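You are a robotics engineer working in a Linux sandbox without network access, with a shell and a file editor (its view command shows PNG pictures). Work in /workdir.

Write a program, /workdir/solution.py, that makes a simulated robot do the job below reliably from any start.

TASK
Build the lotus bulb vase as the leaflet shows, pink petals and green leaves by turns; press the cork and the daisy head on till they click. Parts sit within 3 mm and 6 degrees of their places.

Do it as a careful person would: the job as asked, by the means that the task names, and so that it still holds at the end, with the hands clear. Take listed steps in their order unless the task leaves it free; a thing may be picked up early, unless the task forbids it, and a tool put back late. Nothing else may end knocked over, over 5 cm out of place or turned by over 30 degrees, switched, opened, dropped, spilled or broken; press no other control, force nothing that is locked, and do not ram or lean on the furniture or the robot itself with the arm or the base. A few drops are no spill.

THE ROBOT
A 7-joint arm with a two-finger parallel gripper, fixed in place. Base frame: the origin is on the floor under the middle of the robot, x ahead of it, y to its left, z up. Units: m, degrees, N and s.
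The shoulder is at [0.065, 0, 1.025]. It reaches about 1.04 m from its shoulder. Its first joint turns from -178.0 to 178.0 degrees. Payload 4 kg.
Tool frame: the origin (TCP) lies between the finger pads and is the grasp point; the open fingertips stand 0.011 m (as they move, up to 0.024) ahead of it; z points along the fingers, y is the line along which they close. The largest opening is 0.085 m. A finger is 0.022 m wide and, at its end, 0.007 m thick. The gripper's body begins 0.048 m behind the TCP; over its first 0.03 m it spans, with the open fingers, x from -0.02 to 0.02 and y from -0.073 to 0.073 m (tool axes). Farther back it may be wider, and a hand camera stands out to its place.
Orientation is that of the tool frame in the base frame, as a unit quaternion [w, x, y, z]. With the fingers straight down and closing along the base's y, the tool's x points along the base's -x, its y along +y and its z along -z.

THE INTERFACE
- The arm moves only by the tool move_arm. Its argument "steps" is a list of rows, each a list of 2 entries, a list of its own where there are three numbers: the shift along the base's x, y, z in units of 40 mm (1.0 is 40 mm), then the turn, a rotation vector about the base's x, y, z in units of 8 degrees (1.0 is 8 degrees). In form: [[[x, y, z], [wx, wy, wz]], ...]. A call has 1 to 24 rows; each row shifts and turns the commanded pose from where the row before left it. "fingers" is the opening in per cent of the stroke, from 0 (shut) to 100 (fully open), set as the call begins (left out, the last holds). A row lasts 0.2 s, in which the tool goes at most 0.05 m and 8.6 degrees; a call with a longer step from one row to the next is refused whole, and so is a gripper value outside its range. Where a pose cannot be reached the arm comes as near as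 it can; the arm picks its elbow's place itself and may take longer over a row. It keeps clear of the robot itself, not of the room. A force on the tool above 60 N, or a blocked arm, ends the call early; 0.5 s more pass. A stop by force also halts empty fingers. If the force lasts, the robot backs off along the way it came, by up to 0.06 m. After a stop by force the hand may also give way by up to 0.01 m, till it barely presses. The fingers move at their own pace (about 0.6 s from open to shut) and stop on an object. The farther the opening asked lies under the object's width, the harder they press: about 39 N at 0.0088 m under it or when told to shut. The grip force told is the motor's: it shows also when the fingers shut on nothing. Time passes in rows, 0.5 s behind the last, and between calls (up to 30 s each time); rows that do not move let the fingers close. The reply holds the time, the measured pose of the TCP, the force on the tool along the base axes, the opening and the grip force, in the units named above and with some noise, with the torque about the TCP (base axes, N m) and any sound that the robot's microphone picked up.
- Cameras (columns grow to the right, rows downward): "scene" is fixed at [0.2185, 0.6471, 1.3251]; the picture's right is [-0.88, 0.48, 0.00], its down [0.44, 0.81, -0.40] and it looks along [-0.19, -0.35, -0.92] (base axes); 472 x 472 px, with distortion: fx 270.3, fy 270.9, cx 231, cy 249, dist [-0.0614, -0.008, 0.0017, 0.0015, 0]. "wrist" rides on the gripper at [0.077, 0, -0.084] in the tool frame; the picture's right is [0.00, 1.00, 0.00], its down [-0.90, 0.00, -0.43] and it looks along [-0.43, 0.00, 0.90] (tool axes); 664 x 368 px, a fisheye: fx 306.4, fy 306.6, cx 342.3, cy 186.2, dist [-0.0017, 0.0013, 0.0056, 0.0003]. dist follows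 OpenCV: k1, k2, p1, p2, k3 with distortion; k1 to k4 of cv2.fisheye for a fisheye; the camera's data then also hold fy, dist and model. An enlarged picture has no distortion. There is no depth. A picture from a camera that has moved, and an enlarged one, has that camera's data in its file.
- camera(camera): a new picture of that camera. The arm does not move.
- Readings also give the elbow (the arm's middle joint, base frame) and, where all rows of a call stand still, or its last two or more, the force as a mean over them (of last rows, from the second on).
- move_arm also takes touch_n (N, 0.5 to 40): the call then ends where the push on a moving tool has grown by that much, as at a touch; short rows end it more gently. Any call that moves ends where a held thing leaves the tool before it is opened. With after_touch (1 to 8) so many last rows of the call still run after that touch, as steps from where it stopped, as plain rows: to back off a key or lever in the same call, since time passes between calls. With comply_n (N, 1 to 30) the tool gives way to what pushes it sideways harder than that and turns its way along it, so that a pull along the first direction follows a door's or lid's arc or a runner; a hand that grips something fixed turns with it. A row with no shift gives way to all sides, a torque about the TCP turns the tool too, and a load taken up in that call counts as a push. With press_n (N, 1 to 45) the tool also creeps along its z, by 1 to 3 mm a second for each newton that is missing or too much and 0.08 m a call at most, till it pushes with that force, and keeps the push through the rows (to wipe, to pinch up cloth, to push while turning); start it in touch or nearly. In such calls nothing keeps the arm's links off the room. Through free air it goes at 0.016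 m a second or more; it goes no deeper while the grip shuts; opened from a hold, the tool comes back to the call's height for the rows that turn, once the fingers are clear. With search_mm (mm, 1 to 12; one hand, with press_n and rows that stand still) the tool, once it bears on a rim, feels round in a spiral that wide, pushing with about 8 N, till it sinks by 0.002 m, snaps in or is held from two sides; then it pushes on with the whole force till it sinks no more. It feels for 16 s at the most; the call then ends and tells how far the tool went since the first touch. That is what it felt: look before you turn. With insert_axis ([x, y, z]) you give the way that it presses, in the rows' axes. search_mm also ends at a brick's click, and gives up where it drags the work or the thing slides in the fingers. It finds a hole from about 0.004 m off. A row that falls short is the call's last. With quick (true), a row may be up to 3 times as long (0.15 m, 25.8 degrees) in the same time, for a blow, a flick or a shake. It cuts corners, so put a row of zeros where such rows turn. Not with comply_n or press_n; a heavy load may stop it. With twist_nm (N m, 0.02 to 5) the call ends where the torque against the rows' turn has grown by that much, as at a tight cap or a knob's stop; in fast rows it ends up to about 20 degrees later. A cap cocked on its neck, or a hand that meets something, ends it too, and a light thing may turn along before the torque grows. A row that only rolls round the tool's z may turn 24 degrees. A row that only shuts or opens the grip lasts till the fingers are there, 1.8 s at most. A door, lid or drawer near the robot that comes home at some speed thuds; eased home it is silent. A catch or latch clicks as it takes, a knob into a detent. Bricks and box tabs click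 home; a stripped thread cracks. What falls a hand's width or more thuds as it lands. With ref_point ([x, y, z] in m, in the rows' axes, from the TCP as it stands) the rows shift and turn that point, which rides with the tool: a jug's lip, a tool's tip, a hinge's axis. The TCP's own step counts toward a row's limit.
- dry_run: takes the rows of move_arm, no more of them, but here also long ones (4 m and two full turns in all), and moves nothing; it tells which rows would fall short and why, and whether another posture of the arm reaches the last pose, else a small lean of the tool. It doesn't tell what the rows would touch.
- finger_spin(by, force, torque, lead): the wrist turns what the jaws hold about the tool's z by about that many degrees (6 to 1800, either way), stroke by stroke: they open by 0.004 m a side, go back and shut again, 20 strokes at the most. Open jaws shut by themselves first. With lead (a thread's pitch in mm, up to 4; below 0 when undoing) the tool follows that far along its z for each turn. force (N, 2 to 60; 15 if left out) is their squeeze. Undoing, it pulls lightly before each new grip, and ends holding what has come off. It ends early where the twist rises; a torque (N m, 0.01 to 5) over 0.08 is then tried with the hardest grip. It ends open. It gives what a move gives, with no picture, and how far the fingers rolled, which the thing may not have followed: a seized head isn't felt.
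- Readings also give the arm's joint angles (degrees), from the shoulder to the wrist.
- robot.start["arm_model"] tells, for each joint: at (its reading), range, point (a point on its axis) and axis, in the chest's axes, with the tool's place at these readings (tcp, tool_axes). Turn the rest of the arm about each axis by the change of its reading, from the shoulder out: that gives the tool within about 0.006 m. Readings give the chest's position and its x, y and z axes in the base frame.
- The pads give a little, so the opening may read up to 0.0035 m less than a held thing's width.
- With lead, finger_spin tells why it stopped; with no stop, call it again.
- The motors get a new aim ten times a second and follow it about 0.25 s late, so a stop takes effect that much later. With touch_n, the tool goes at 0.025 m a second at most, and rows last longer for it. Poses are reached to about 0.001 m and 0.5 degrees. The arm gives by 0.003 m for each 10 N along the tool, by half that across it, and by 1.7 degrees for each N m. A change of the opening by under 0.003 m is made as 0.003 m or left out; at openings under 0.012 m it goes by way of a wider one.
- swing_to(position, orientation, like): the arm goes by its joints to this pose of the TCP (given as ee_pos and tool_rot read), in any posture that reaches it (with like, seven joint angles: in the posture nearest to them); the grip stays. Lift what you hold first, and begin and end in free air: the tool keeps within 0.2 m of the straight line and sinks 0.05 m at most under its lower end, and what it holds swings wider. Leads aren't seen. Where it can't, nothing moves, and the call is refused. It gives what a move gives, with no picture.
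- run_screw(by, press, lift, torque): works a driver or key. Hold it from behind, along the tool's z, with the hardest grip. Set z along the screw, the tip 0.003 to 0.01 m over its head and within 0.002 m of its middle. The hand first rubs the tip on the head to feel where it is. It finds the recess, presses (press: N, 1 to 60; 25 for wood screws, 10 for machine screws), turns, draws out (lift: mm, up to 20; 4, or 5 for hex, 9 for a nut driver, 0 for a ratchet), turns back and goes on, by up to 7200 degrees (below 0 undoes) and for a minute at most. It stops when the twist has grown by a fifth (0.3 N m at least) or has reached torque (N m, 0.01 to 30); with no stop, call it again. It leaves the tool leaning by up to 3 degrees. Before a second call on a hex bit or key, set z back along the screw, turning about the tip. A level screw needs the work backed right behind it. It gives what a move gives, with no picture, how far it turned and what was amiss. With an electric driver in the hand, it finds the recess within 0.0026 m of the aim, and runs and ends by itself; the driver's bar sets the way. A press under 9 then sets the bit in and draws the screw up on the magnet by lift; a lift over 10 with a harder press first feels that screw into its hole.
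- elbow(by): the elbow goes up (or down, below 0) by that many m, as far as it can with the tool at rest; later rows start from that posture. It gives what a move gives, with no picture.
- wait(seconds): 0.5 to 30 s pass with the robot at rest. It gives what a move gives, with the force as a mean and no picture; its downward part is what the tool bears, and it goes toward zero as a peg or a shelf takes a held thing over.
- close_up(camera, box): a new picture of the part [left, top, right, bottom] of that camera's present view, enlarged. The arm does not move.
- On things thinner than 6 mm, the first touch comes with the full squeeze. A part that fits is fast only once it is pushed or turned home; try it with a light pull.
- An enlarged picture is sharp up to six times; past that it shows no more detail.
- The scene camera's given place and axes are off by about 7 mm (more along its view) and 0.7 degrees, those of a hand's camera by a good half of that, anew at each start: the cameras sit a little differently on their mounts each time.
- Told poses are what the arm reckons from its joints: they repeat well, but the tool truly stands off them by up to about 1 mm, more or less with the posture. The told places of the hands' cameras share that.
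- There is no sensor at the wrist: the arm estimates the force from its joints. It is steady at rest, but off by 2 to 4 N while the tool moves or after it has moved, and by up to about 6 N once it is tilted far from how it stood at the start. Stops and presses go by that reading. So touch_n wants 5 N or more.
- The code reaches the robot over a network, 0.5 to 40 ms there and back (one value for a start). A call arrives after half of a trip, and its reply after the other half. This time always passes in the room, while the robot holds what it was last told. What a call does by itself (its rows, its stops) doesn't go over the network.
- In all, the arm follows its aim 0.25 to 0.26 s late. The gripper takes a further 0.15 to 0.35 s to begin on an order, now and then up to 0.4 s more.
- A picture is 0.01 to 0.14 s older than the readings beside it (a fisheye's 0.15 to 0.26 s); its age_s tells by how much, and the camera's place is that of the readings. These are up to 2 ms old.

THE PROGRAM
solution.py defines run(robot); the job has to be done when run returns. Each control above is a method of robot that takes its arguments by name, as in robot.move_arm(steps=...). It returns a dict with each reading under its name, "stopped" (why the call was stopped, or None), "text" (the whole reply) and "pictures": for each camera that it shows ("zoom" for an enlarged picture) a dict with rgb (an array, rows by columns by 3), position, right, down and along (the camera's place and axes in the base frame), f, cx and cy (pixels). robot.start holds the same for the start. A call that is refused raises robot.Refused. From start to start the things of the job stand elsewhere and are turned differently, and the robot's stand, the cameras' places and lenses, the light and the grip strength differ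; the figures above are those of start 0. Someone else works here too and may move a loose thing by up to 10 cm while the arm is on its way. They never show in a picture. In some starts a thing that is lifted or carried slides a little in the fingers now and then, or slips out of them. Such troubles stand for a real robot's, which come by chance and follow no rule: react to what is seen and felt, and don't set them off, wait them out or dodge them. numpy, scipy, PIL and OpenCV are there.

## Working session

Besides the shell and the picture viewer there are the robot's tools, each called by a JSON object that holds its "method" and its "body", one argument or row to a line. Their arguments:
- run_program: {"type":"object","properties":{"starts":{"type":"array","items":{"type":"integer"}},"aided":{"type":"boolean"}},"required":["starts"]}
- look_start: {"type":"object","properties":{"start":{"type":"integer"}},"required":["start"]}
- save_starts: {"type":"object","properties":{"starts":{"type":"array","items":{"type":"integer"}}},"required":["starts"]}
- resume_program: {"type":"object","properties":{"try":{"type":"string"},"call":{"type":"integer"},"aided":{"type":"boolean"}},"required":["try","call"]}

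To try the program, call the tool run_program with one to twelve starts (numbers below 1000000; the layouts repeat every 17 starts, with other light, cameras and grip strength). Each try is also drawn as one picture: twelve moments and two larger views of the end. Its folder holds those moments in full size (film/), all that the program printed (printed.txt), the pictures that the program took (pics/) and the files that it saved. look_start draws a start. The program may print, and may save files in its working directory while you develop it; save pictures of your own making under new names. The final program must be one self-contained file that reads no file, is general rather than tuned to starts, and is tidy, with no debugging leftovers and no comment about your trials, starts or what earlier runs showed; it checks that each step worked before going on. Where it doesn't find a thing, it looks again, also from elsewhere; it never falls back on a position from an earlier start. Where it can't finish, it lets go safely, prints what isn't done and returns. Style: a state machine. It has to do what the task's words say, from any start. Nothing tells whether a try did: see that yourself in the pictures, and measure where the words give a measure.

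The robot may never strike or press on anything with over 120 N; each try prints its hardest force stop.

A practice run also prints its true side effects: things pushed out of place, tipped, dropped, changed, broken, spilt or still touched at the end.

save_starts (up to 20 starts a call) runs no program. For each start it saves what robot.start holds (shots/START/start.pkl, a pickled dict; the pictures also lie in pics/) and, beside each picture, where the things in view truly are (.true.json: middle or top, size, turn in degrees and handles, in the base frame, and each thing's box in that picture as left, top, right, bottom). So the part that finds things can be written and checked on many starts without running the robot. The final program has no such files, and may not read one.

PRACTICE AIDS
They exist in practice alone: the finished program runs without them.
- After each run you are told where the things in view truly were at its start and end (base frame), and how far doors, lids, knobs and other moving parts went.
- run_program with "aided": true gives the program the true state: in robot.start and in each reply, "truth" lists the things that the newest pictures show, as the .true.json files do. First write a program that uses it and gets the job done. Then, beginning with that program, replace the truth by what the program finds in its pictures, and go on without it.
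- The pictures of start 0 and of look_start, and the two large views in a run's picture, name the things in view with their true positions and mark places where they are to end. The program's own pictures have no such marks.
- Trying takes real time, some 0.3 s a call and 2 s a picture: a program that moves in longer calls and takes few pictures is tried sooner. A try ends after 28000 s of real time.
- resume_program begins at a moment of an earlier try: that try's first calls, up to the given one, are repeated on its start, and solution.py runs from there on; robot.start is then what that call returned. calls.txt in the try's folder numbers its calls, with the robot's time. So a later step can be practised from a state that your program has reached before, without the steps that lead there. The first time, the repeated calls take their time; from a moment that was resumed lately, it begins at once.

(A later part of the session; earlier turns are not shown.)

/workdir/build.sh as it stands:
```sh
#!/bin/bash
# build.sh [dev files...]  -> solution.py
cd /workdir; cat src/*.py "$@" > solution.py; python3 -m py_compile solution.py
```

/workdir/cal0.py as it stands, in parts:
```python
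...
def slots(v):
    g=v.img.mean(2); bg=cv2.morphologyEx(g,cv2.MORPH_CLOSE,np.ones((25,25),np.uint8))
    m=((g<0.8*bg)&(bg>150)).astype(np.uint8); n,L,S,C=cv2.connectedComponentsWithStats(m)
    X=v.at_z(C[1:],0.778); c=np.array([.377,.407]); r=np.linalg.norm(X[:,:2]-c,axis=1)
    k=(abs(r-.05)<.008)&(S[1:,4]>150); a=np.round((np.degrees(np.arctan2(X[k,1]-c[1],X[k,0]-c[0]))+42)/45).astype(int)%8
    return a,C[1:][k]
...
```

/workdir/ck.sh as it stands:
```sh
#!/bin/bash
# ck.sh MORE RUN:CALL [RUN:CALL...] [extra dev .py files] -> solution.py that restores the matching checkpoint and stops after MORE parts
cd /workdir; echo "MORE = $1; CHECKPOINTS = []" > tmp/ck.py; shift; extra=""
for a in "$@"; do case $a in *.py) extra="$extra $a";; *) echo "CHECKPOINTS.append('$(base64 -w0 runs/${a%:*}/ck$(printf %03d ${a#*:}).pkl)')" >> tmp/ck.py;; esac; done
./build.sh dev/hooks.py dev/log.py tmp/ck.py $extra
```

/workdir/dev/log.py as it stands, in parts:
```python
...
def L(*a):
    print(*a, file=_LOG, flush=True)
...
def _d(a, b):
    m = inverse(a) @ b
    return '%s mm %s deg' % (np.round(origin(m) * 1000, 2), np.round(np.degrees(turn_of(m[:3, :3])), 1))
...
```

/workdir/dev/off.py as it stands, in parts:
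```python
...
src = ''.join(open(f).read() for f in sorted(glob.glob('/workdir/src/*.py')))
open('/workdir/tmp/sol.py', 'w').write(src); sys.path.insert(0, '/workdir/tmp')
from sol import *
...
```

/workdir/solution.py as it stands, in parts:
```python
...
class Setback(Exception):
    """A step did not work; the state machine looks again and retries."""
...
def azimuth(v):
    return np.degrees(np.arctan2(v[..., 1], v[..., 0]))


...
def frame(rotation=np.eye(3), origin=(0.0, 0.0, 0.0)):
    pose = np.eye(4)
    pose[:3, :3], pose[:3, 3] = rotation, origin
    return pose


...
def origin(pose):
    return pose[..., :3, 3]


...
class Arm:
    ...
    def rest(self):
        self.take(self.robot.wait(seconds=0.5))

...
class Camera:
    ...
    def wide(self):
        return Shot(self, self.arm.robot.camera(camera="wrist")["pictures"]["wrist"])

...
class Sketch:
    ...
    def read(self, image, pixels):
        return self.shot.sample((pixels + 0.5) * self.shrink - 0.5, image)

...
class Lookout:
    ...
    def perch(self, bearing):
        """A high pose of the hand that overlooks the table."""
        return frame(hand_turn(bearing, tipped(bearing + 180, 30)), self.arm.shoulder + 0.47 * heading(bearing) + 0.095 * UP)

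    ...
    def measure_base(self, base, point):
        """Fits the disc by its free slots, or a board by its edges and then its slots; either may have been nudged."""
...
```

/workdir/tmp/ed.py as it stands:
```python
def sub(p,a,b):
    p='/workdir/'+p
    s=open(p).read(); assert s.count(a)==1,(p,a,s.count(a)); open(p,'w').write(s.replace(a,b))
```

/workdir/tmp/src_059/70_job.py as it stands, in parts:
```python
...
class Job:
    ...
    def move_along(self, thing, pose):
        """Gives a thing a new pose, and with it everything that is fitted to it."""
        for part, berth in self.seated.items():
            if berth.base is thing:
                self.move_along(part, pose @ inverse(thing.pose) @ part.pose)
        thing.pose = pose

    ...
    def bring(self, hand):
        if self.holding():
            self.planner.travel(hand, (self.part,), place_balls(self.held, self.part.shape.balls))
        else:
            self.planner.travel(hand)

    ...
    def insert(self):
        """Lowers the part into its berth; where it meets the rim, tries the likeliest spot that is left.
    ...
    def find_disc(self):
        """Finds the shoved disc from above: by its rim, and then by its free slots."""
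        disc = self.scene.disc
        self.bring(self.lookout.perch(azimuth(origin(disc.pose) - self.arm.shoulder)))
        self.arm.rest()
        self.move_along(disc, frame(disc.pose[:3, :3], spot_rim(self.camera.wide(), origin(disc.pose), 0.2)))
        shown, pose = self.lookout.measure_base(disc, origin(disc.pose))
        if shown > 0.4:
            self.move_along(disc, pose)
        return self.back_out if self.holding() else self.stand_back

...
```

```bash
cd /workdir && cat > tmp/e1.py <<'EOF'
import sys; sys.path.insert(0,'/workdir/tmp')
from ed import sub
sub('src/70_job.py', '''        """Finds the shoved disc from above: by its rim, and then by its free slots."""
        disc = self.scene.disc
        self.bring(self.lookout.perch(azimuth(origin(disc.pose) - self.arm.shoulder)))
        self.arm.rest()
        self.move_along(disc, frame(disc.pose[:3, :3], spot_rim(self.camera.wide(), origin(disc.pose), 0.2)))
        shown, pose = self.lookout.measure_base(disc, origin(disc.pose))
''', '''        """Finds the shoved disc from both sides, past whatever the hand holds: by its rim, and then by its free slots."""
        disc, shots = self.scene.disc, []
        for aside in (-22, 22):
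            self.bring(self.lookout.perch(azimuth(origin(disc.pose) - self.arm.shoulder) + aside))
            self.arm.rest()
            shots.append(self.camera.wide())
        shown, pose = spot_rim(shots, disc.pose, 0.2)
        if shown < 0.45:
            raise Setback("the disc does not show")
        self.move_along(disc, pose)
        shown, pose = self.lookout.measure_base(disc, origin(disc.pose))
''')
EOF
python3 tmp/e1.py && cat >> dev/log.py <<'EOF'
_rim0 = spot_rim
def spot_rim(shots, pose, half):
    r = _rim0(shots, pose, half); L('   rim %.2f' % r.merit, _d(pose, r.pose)); return r
EOF
./ck.sh 1 057_start91:713 && python3 -c "import ast;ast.parse(open('solution.py').read())"
```

```text
(no output)
```

{"method": "resume_program", "body": {
  "try": "057_start91",
  "call": 713
}}

```text
start 91: the program ran to its end; ended at 2294 s after 426 calls; force stops 0; side effects: none; picture: runs/060_start91/film.png
truly, at the start (base frame, m): slotted lotus disc middle [0.461, 0.296, 0.774], turned -49.0 degrees; pink craft stick petal middle [0.193, 0.478, 0.812], turned 55.0 degrees; green craft stick leaf middle [0.274, 0.422, 0.801], turned 55.0 degrees; pink craft stick petal middle [0.28, 0.515, 0.812], turned 55.0 degrees; green craft stick leaf middle [0.232, 0.451, 0.801], turned 55.0 degrees; pink craft stick petal middle [0.316, 0.393, 0.812], turned 55.0 degrees; green craft stick leaf middle [0.237, 0.545, 0.801], turned 55.0 degrees; pink craft stick petal middle [0.362, 0.458, 0.812], turned 55.0 degrees; green craft stick leaf middle [0.319, 0.488, 0.801], turned 55.0 degrees; large pearl ring middle [0.527, 0.141, 0.779], turned -46.0 degrees; dabbed bulb middle [0.607, 0.21, 0.825], turned -46.0 degrees; small pearl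 ring middle [0.575, 0.09, 0.778], turned -46.0 degrees; flower stem middle [0.666, 0.17, 0.807], turned -46.0 degrees; cork middle [0.761, 0.136, 0.779], turned 72.0 degrees; daisy head middle [0.73, 0.198, 0.775], turned -53.0 degrees; trimmings board middle [0.604, 0.125, 0.77], turned -46.0 degrees
truly, at the end (base frame, m): slotted lotus disc middle [0.461, 0.296, 0.774], turned -49.0 degrees; pink craft stick petal middle [0.414, 0.254, 0.807], turned -49.0 degrees; green craft stick leaf middle [0.519, 0.294, 0.798], turned -92.0 degrees; pink craft stick petal middle [0.502, 0.249, 0.807], turned 41.0 degrees; green craft stick leaf middle [0.403, 0.3, 0.797], turned 86.0 degrees; pink craft stick petal middle [0.419, 0.343, 0.807], turned 41.0 degrees; green craft stick leaf middle [0.456, 0.238, 0.797], turned -4.0 degrees; pink craft stick petal middle [0.508, 0.338, 0.807], turned -49.0 degrees; green craft stick leaf middle [0.465, 0.354, 0.797], turned 176.0 degrees; large pearl ring middle [0.461, 0.297, 0.784], turned -27.0 degrees; dabbed bulb middle [0.46, 0.296, 0.833], turned 142.0 degrees; small pearl ring middle [0.461, 0.297, 0.858], turned -158.0 degrees; flower stem middle [0.497, 0.298, 0.787], turned 19.0 degrees; cork middle [0.46, 0.296, 0.889], turned 165.0 degrees; daisy head middle [0.268, 0.476, 0.789], turned -15.0 degrees; lotus leaflet middle [0.635, 0.53, 0.893], turned -44.0 degrees
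733 Setback: the bulb is not where it was
750 Setback: the bulb has come out
864 Setback: there is no way to move the small ring
910 Setback: the bulb is not where it was
993 Setback: there is no way to move the stem
993 Setback: there is no way to drag the stem
1039 Setback: there is no way to move the stem
1039 Setback: there is no way to drag the stem
1074 Setback: there is no way to move the stem
1074 Setback: there is no way to drag the stem
1086 Setback: there is no way to move the stem
1086 Setback: there is no way to drag the stem
1099 Setback: there is no way to move the stem
1099 Setback: there is no way to drag the stem
1111 Setback: there is no way to move the stem
1111 Setback: there is no way to drag the stem
1123 Setback: there is no way to move the stem
1123 Setback: there is no way to drag the stem
1136 Setback: there is no way to move the stem
Not done: stem, daisy.
calls 1139 shots 253 cpu 406
```

```bash
cd /workdir && grep -n "FIND_DISC\|rim \|RECOVER\|PUT_DOWN\|GIVE_UP" runs/060_start91/log.txt | head -40; python3 story.py runs/060_start91 2>/dev/null | head -20
```

```text
14:RECOVER daisy #733 cpu 7 the bulb is not where it was
16:FIND_DISC daisy #733 cpu 7
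17:   rim 0.77 [0. 0. 0.] mm [ 0.  0. -0.] deg
25:RECOVER daisy #750 cpu 10 the bulb has come out
83:RECOVER small ring #864 cpu 74 there is no way to move the small ring
103:RECOVER small ring #910 cpu 91 the bulb is not where it was
105:FIND_DISC small ring #910 cpu 91
106:   rim 0.59 [1.41 0.1  0.  ] mm [ 0.  0. -0.] deg
143:RECOVER stem #993 cpu 157 there is no way to move the stem
145:RECOVER stem #993 cpu 164 there is no way to drag the stem
154:RECOVER stem #1039 cpu 224 there is no way to move the stem
156:RECOVER stem #1039 cpu 226 there is no way to drag the stem
164:RECOVER stem #1074 cpu 274 there is no way to move the stem
166:RECOVER stem #1074 cpu 283 there is no way to drag the stem
172:RECOVER stem #1086 cpu 302 there is no way to move the stem
174:RECOVER stem #1086 cpu 306 there is no way to drag the stem
180:RECOVER stem #1099 cpu 326 there is no way to move the stem
182:RECOVER stem #1099 cpu 329 there is no way to drag the stem
188:RECOVER stem #1111 cpu 350 there is no way to move the stem
190:RECOVER stem #1111 cpu 352 there is no way to drag the stem
196:RECOVER stem #1123 cpu 376 there is no way to move the stem
198:RECOVER stem #1123 cpu 380 there is no way to drag the stem
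204:RECOVER stem #1136 cpu 405 there is no way to move the stem
205:GIVE_UP stem #1136 cpu 405
== runs/060_start91
```

View /workdir/runs/060_start91/film.png

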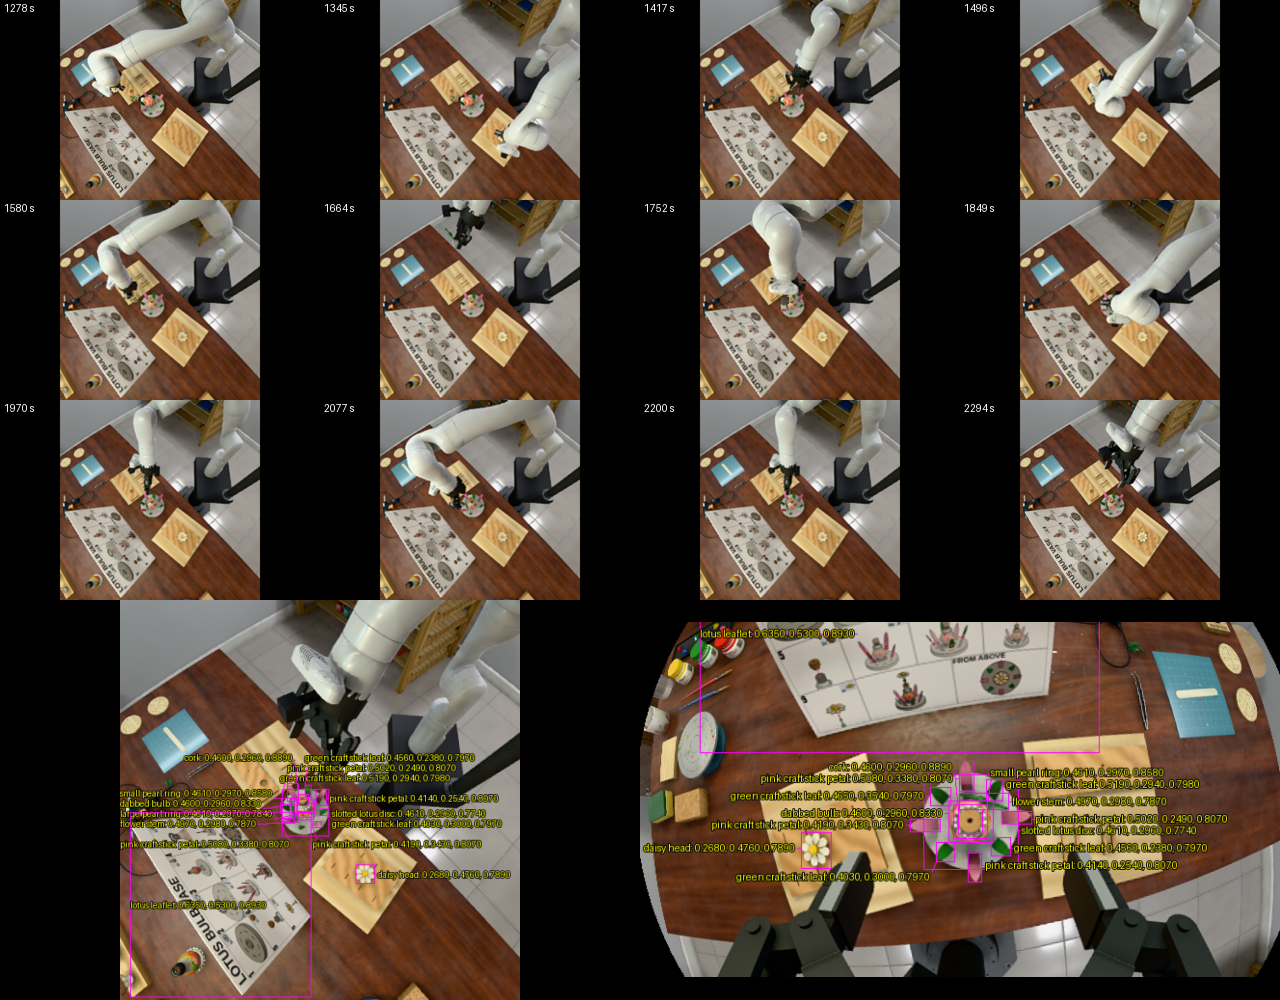

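```bash
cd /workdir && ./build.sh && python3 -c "
import ast
src=open('solution.py').read(); t=ast.parse(src)
print(len(src.splitlines()),'lines; longest',max(map(len,src.splitlines())))
import re,collections
names=collections.Counter(re.findall(r'[A-Za-z_][A-Za-z_0-9]*',src))
defs=[n.name for n in ast.walk(t) if isinstance(n,(ast.FunctionDef,ast.ClassDef))]
print('unused',[d for d in defs if names[d]==1])
asg=[x.id for n in ast.walk(t) if isinstance(n,ast.Assign) for tt in n.targets for x in ast.walk(tt) if isinstance(x,ast.Name)]
print('assigned once',[a for a in set(asg) if names[a]==1])
"; python3 -m pyflakes solution.py 2>&1 | head; grep -n "open(\|pickle\|truth\|print(" solution.py; grep -n "#" solution.py | grep -v -- "----" | head -50; sed -n 1,40p solution.py
```

```text
2269 lines; longest 138
unused []
assigned once []
python3.13: No module named pyflakes
2174:        print(f"Setback: {trouble}")
2269:    print("Not done: " + ", ".join(missing) + "." if missing else "The vase is built.")
548:# Sizes are written in mm.  Every shape stands on its own z axis.
550:# The hand's pose in the part's frame, the width held, how awkward it is, and a shift (tool axes) that presses it on the floor.
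553:# Colours, as ranges of log(red / green), log(green / blue) and log(green), measured against the disc's white.
888:BRIDGE = np.array([-28.75, -45, 16]) * MM  # the middle of a stick that lies across the inner rails of the trimmings board
1541:    SURE, FAINT = 0.72, 0.42  # merits
1542:    PRESENT = 0.55  # the score that is enough for a part that is expected there
1543:    # How a part may have turned (degrees) and slid (mm along the tool's x and z) between the pads.
1772:# What a part is fitted to, its seats in that thing's frame, how far it slides in, how far short of the seat it may
1773:# be let go, how far aside it is held so that the camera sees past it, whether it clicks, and the push (N) that gets it on.
2266:        except Exception as trouble:  # whatever goes wrong, the hand has to end clear and empty
"""Builds the lotus bulb vase: ring, bulb, ring, cork, petals, leaves, stem, daisy head.

Every part is found in the hand camera's pictures by fitting its known outline, is looked at again
in the fingers, and is checked in its place before the next one is fetched.  Lengths are in metres
and angles in degrees; a pose is a 4 x 4 matrix.
"""
from collections import Counter, namedtuple
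from contextlib import suppress
from functools import lru_cache
from itertools import chain, product
from operator import itemgetter

import cv2
import numpy as np
from scipy import ndimage
from scipy.optimize import least_squares
from scipy.spatial.transform import Rotation

MM = 0.001
UP = np.array([0.0, 0.0, 1.0])
first, inverse = itemgetter(0), np.linalg.inv


class Setback(Exception):
    """A step did not work; the state machine looks again and retries."""


class Lost(Setback):
    """A part was not found anywhere on the table."""


class OutOfGrasp(Setback):
    """No grip fits a part where it lies."""


class DiscMoved(Setback):
    """The disc's slots do not show where they were."""


# ---------------------------------------------------------------------------------- geometry
```

```bash
cd /workdir && cat src/20_arm.py; cat src/50_scene.py
```

```text
# --------------------------------------------------------------------------------------- arm

STROKE = 0.085
STILL = [[0.0, 0.0, 0.0], [0.0, 0.0, 0.0]]


def fingertip(opening):
    """How far the fingertips stand ahead of the TCP."""
    return np.sqrt(0.057 ** 2 - (opening / 2 - 0.0047) ** 2) - 0.0327


@lru_cache(None)
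def hand_boxes(opening):
    """The hand as boxes in the tool frame: their middles and half sizes.  The first two are the pads."""
    h, tip = opening / 2 / MM, fingertip(opening) / MM
    swung = np.arcsin(37.8 / 57) - np.arcsin((h - 4.7) / 57) - 0.13
    knuckle = np.array([30.6 + 31.8 * np.cos(swung), -83.8 + 31.8 * np.sin(swung)])
    pairs = [(11, h, h + 7, tip - 37.5, tip),
             (8.5, h + 7, h + 13, tip - 40, tip - 5),
             (14, h, h + 22, tip - 58, tip - 36),
             (19, 0.5 * h + 3, h + 14, -80, tip - 42),
             (14, 24, knuckle[0] + 5, -95, knuckle[1])]
    pairs += [(14, y - 12, y + 7, z - 8, z + 8) for y, z in np.linspace([h + 26, tip - 51], knuckle, 4)]
    spans = [s for x, y0, y1, z0, z1 in pairs for s in ((-x, x, y0, y1, z0, z1), (-x, x, -y1, -y0, z0, z1))]
    spans += [(-16, 16, -42, 42, -105, -48), (-37.5, 37.5, -24, 24, -150, -104), (-24, 24, -37.5, 37.5, -150, -104),
              (-54, -30, -18, 18, -121, -85), (62, 99, -15, 15, -117, -84), (35, 65, -8, 8, -128, -104),
              (30, 80, -47, 47, -168, -140), (-42, 42, -42, 42, -355, -150)]
    spans = np.array(spans).reshape(-1, 3, 2) * MM
    return spans.mean(2), np.abs(np.diff(spans, axis=2)[..., 0]) / 2


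@lru_cache(None)
def hand_dots(opening):
    """Points along the edges of the hand's boxes."""
    dots = []
    for middle, half in zip(*hand_boxes(opening)):
        counts = 2 + (half / (4 * MM if middle[2] > -0.04 else 10 * MM)).astype(int)
        grid = np.array(list(product(*[np.linspace(-1, 1, count) for count in counts])))
        dots.append(middle + half * grid[(np.abs(grid) == 1).sum(1) >= 2])
    return np.concatenate(dots)


def box_gaps(balls, opening):
    """The gap between each ball (last axis: x, y, z in the tool frame, and radius) and each box of the hand."""
    middles, halves = hand_boxes(opening)
    beyond = np.abs(balls[..., None, :3] - middles) - halves
    return length(np.maximum(beyond, 0)) + np.minimum(beyond.max(-1), 0) - balls[..., 3:]


class Arm:
    """Sends rows, and keeps the latest readings and the pose that the motors aim at."""

    def __init__(self, robot):
        self.robot = robot
        model = robot.start["arm_model"]
        joints = np.array(model["point"])
        self.shoulder = np.array(robot.start["chest position"]) + [joints[0, 0], joints[0, 1], joints[1, 2]]
        self.links = length(joints[3] - joints[1]), length(joints[5] - joints[3]), length(model["tcp"] - joints[5])
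        self.clicked = False
        self.take(robot.start)
        self.aim = self.pose

    def take(self, reply):
        w, x, y, z = reply["tool_rot"]
        self.pose = frame(Rotation.from_quat([x, y, z, w]).as_matrix(), reply["ee_pos"])
        self.opening = round(reply["grip_width"], 4)
        self.force = np.array(reply["ft_force"])
        self.joints = np.array(reply["joint angles"])
        self.elbow = np.array(reply["elbow"])
        self.stopped = reply["stopped"]
        self.clicked |= any(word in str(reply.get("heard")) for word in ("snap", "click"))

    def send(self, rows, **options):
        self.take(self.robot.move_arm(steps=rows, **options))

    def follow(self, poses, step=0.035, **options):
        """Goes through the poses in straight lines; False if the arm was stopped on the way."""
        rows, last = [], self.aim
        for pose in poses:
            shift = origin(pose) - origin(last)
            rotation = np.degrees(turn_of(pose[:3, :3] @ last[:3, :3].T))
            count = int(max(length(shift) / step, length(rotation) / 7.0)) + 1
            rows += [[(shift / count / 0.04).tolist(), (rotation / count / 8.0).tolist()]] * count
            last = pose
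        for start in range(0, len(rows), 24):
            self.send(rows[start:start + 24], **options)
            if self.stopped:
                self.aim = self.pose
                return False
        distance, angle = gap(last, self.pose)
        if distance > 3 * MM or angle > 1.5:
            self.aim = self.pose
        else:
            miss = turn_of(self.pose[:3, :3] @ last[:3, :3].T)
            self.aim = frame(spin(0.4 * miss) @ last[:3, :3], origin(last) + 0.4 * (origin(self.pose) - origin(last)))
        return True

    def settle(self, pose, back, tolerance, point=(0.0, 0.0, 0.0)):
        """Comes at `pose` from the side `back` until, for all the joints' friction, a point of the hand is on its line."""
        for _ in range(7):
            miss = place(self.pose, point) - place(pose, point)
            if length(miss - 0.8 * back * (miss @ back)) < tolerance and gap(self.pose, pose)[1] < 0.7:
                return
            if not self.follow([shifted(pose, 3.9 * MM * back), pose], step=MM, touch_n=9):
                return

    def grip(self, opening):
        self.send([STILL] * 3, fingers=float(np.clip(100 * opening / STROKE, 0, 100)))

    def push(self, axis, force, travel):
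        """Pushes until a click, this force or this travel, then eases off; the hand is kept on its line as the arm gives."""
        start, unloaded = self.pose, self.force

        def creep(by):
            miss = origin(start) - origin(self.pose)
            shift = 0.85 * (miss - axis * (miss @ axis)) + by * axis
            rotation = 0.6 * turn_of(start[:3, :3] @ self.pose[:3, :3].T)
            self.send([[(shift / 0.04).tolist(), (np.degrees(rotation) / 8.0).tolist()], STILL, STILL])
            self.aim = self.pose if self.stopped else frame(spin(rotation) @ self.aim[:3, :3], origin(self.aim) + shift)
            return (unloaded - self.force) @ axis

        for _ in range(45):
            if creep(2 * MM) > force or self.clicked or self.stopped or (origin(self.pose) - origin(start)) @ axis > travel:
                break
        for _ in range(40):
            if creep(-2.5 * MM) < 2 or (origin(self.pose) - origin(start)) @ axis < 0:
                break

    def rest(self):
        self.take(self.robot.wait(seconds=0.5))

    def unfold(self, pose):
        """Swings through free air to a pose, and into the posture that `posture` reckons with."""
        x, y, z, w = Rotation.from_matrix(pose[:3, :3]).as_quat()
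        like = [float(azimuth(origin(pose) - self.shoulder)), 10, 0, 90, 0, 50, 0]
        with suppress(self.robot.Refused):
            self.take(self.robot.swing_to(position=origin(pose).tolist(), orientation=[w, x, y, z], like=like))
            self.aim = self.pose

    def raise_elbow(self):
        """Brings the elbow back up where it has strayed."""
        if length(self.posture(self.pose)[0] - self.elbow) > 0.06:
            self.take(self.robot.elbow(by=0.3))
            self.aim = self.pose

    def posture(self, poses):
        """For hand poses, with the elbow up: its place, its bend, and the wrist's twist, flex and roll."""
        upper, fore, hand = self.links
        z, side = axis_of(poses), poses[..., :3, 0]
        wrist = origin(poses) - hand * z
        offset = wrist - self.shoulder
        outward = unit(offset * [1, 1, 0])
        bend = np.arccos(np.clip((length(offset) ** 2 - upper ** 2 - fore ** 2) / (2 * upper * fore), -1, 1))
        raised = np.radians(between(offset, UP)) - np.arctan2(fore * np.sin(bend), upper + fore * np.cos(bend))
        elbow = self.shoulder + upper * (np.sin(raised)[..., None] * outward + np.cos(raised)[..., None] * UP)
        forearm = unit(wrist - elbow)
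        hinge = unit(np.cross(forearm, z))
        roll = np.degrees(np.arctan2((side * hinge).sum(-1), (side * np.cross(z, hinge)).sum(-1)))
        return elbow, np.degrees(bend), between(hinge, np.cross(UP, outward)), between(forearm, z), roll

    def ease(self, poses):
        """Degrees that the joints have to spare at these poses; below zero a pose is out of reach."""
        _, bend, twist, flex, roll = self.posture(poses)
        return np.min([bend - 18, 138 - bend, 115 - twist, flex - 14, 110 - flex, 170 - np.abs(roll)], 0)


# ------------------------------------------------------------------------------------- scene

class Thing:
    """Something on the table; while its place is unknown `pose` is None, and `last` is where it may be."""

    def __init__(self, name, shape, pose=None):
        self.name, self.shape, self.pose, self.last = name, shape, pose, None

    def forget(self):
        if self.pose is not None:
            self.pose, self.last = None, self.pose

    def balls(self):
        return place_balls(self.pose, self.shape.balls)

    def solids(self):
        return [planes @ inverse(self.pose) for planes in self.shape.solids]


def depth_in(planes, points):
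    """How far points are outside a convex solid; below zero they are inside it."""
    return (points @ planes[:, :3].T + planes[:, 3]).max(-1)


class Scene:
    """The table and everything known to be on it."""
    NEAR = 0.02

    def __init__(self, table):
        self.table, self.ground = table, Thing("table", Shape(), frame())
        self.disc, self.leaflet = Thing("disc", DISC), Thing("leaflet", Leaflet())
        self.boards = [Thing("petal board", PETAL_BOARD), Thing("trimmings board", TRIMMINGS_BOARD)]
        self.parts = [Thing(name, shape) for name, shape in
                      [("large ring", LARGE_RING), ("bulb", BULB), ("small ring", SMALL_RING), ("cork", CORK)] +
                      4 * [("petal", PETAL)] + 4 * [("leaf", LEAF)] + [("stem", STEM), ("daisy", DAISY)]]

    def known(self, skip=()):
        return [thing for thing in [self.disc, self.leaflet] + self.boards + self.parts
                if thing.pose is not None and thing not in skip]

    def floor(self, points):
        """The height of the table, board, holder or disc under each point."""
        height = np.full(points.shape[:-1], self.table)
        for thing in self.known([self.leaflet]):
            for planes in thing.solids():
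                over = depth_in(planes[:-1], points) < 0
                height = np.where(over, np.maximum(height, -planes[-1, 3]), height)
        return height

    def sunk(self, shape, pose):
        """How far the shape reaches into what is under it."""
        balls = place_balls(pose, shape.balls)
        return (self.floor(balls[:, :3]) + balls[:, 3] - balls[:, 2]).max()

    def dropped(self, shape, pose):
        """The pose moved up or down until the shape rests on what is under it."""
        return shifted(pose, UP * self.sunk(shape, pose))

    def laid(self, shape, pose):
        """The pose turned and lowered into the nearest way of resting on a level floor."""
        middle = frame(origin=shape.middle(pose))
        ups = np.array([resting(0, tilt, twist + angle)[2] for tilt, twist, sunk in shape.rests if not sunk for angle in shape.turns])
        up = pose[:3, :3] @ ups[(ups @ pose[2, :3]).argmax()]
        return self.dropped(shape, middle @ frame(swing(up, UP)) @ inverse(middle) @ pose)

    def settled(self, shape, pose):
        """The pose made to rest exactly on what is under it, if it nearly does so."""
        laid = self.laid(shape, pose)
        return laid if gap(laid, pose)[1] < 4 and length(shape.middle(laid) - shape.middle(pose)) < 2.5 * MM else pose

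    def room_for(self, part, pose):
        """The gap between a part at this pose and the nearest other part."""
        balls = place_balls(pose, part.shape.balls)
        others = np.concatenate([thing.balls() for thing in self.known([part])])
        return np.min(length(balls[:, None, :3] - others[:, :3]) - balls[:, 3:] - others[:, 3], initial=self.NEAR)

    def showing(self, shape, pose):
        """The shape without the part of it that stands in a slot."""
        sunk = round(self.sunk(shape, pose) / MM)
        return shape.above(sunk if sunk > 3 and tilt_of(pose) < 35 else 0)

    def free_mouths(self, base):
        """The slots of a thing that no part stands in or lies on."""
        taken = np.concatenate([thing.balls() for thing in self.known()] + [np.zeros((0, 4))])[:, :3]
        return [mouth for mouth in base.shape.mouths if (length(taken - place(base.pose, origin(mouth))) > 6 * MM).all()]

    def screen(self, *skip):
        """A test for which points the other things hide from an eye."""
        balls = np.concatenate([thing.balls() for thing in self.known(skip)] + [np.zeros((0, 4))])
        balls[:, 3] = np.maximum(balls[:, 3] + 0.5 * MM, 3 * MM)
        solids = [planes for thing in self.known(skip + (self.leaflet,)) for planes in thing.solids()]

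        def hidden(points, eye):
            sight, middles = unit(points - eye), balls[:, :3] - eye
            ahead = sight @ middles.T
            crossed = (middles ** 2).sum(1) - ahead ** 2 < balls[:, 3] ** 2
            behind = (crossed & (ahead > 0) & (ahead < length(points - eye)[:, None] + balls[:, 3] - 2 * MM)).any(1)
            for planes, back in product(solids, (0, 5 * MM, 12 * MM)):
                behind |= depth_in(planes, points - back * sight) < -0.5 * MM
            return behind
        return hidden

    def claims(self, path, part):
        """Whether a line of sight ends on the leaflet, on the bulb or on another part of the same kind."""
        for thing in self.known([part]):
            if thing is self.leaflet and depth_in(thing.solids()[0], path).min() < -Leaflet.MARGIN:
                return True
            if thing.shape in (BULB, part.shape):
                balls = thing.balls()
                if (length(path[:, None] - balls[:, :3]) - np.maximum(balls[:, 3], 4 * MM)).min() < 0:
                    return True
        return False

    def gaps(self, hands, opening, skip=(), load=np.zeros((0, 4))):
        """For each hand pose, the gap from the hand and its load to the table and to each thing."""
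        body = np.r_[beads(hand_dots(opening), 0), load]
        points = body[:, :3] @ hands[:, :3, :3].transpose(0, 2, 1) + origin(hands)[:, None]
        radii = np.broadcast_to(body[:, 3], points.shape[:2])
        columns = [(points[..., 2] - radii).min(1) - self.table]
        for thing in self.known(skip):
            nearest = np.full(len(hands), self.NEAR)
            for planes in thing.solids():
                low = points[..., 2] - radii < self.NEAR - planes[-1, 3]
                np.minimum.at(nearest, np.nonzero(low)[0], depth_in(planes, points[low]) - radii[low])
            if len(thing.shape.balls):
                nearest = np.minimum(nearest, self.ball_gaps(thing.balls(), hands, opening, load))
            columns.append(nearest)
        return np.stack(columns, 1)

    def ball_gaps(self, balls, hands, opening, load):
        middle = balls[:, :3].mean(0)
        balls = np.r_[[[*middle, (length(balls[:, :3] - middle) + balls[:, 3]).max()]], balls]
        local = np.concatenate([(balls[:, :3] - origin(hands)[:, None]) @ hands[:, :3, :3],
                                np.broadcast_to(balls[:, 3:], (len(hands), len(balls), 1))], 2)

        def gaps(some):
            nearest = box_gaps(some, opening).min(-1)
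            if len(load):
                nearest = np.minimum(nearest, (length(some[..., None, :3] - load[:, :3]) - load[:, 3]).min(-1) - some[..., 3])
            return nearest

        nearest = np.full(len(hands), self.NEAR)
        close = np.nonzero(gaps(local[:, 0]) < self.NEAR)[0]
        for start in range(0, len(close), 100):
            nearest[close[start:start + 100]] = gaps(local[close[start:start + 100], 1:]).min(1)
        return nearest
```

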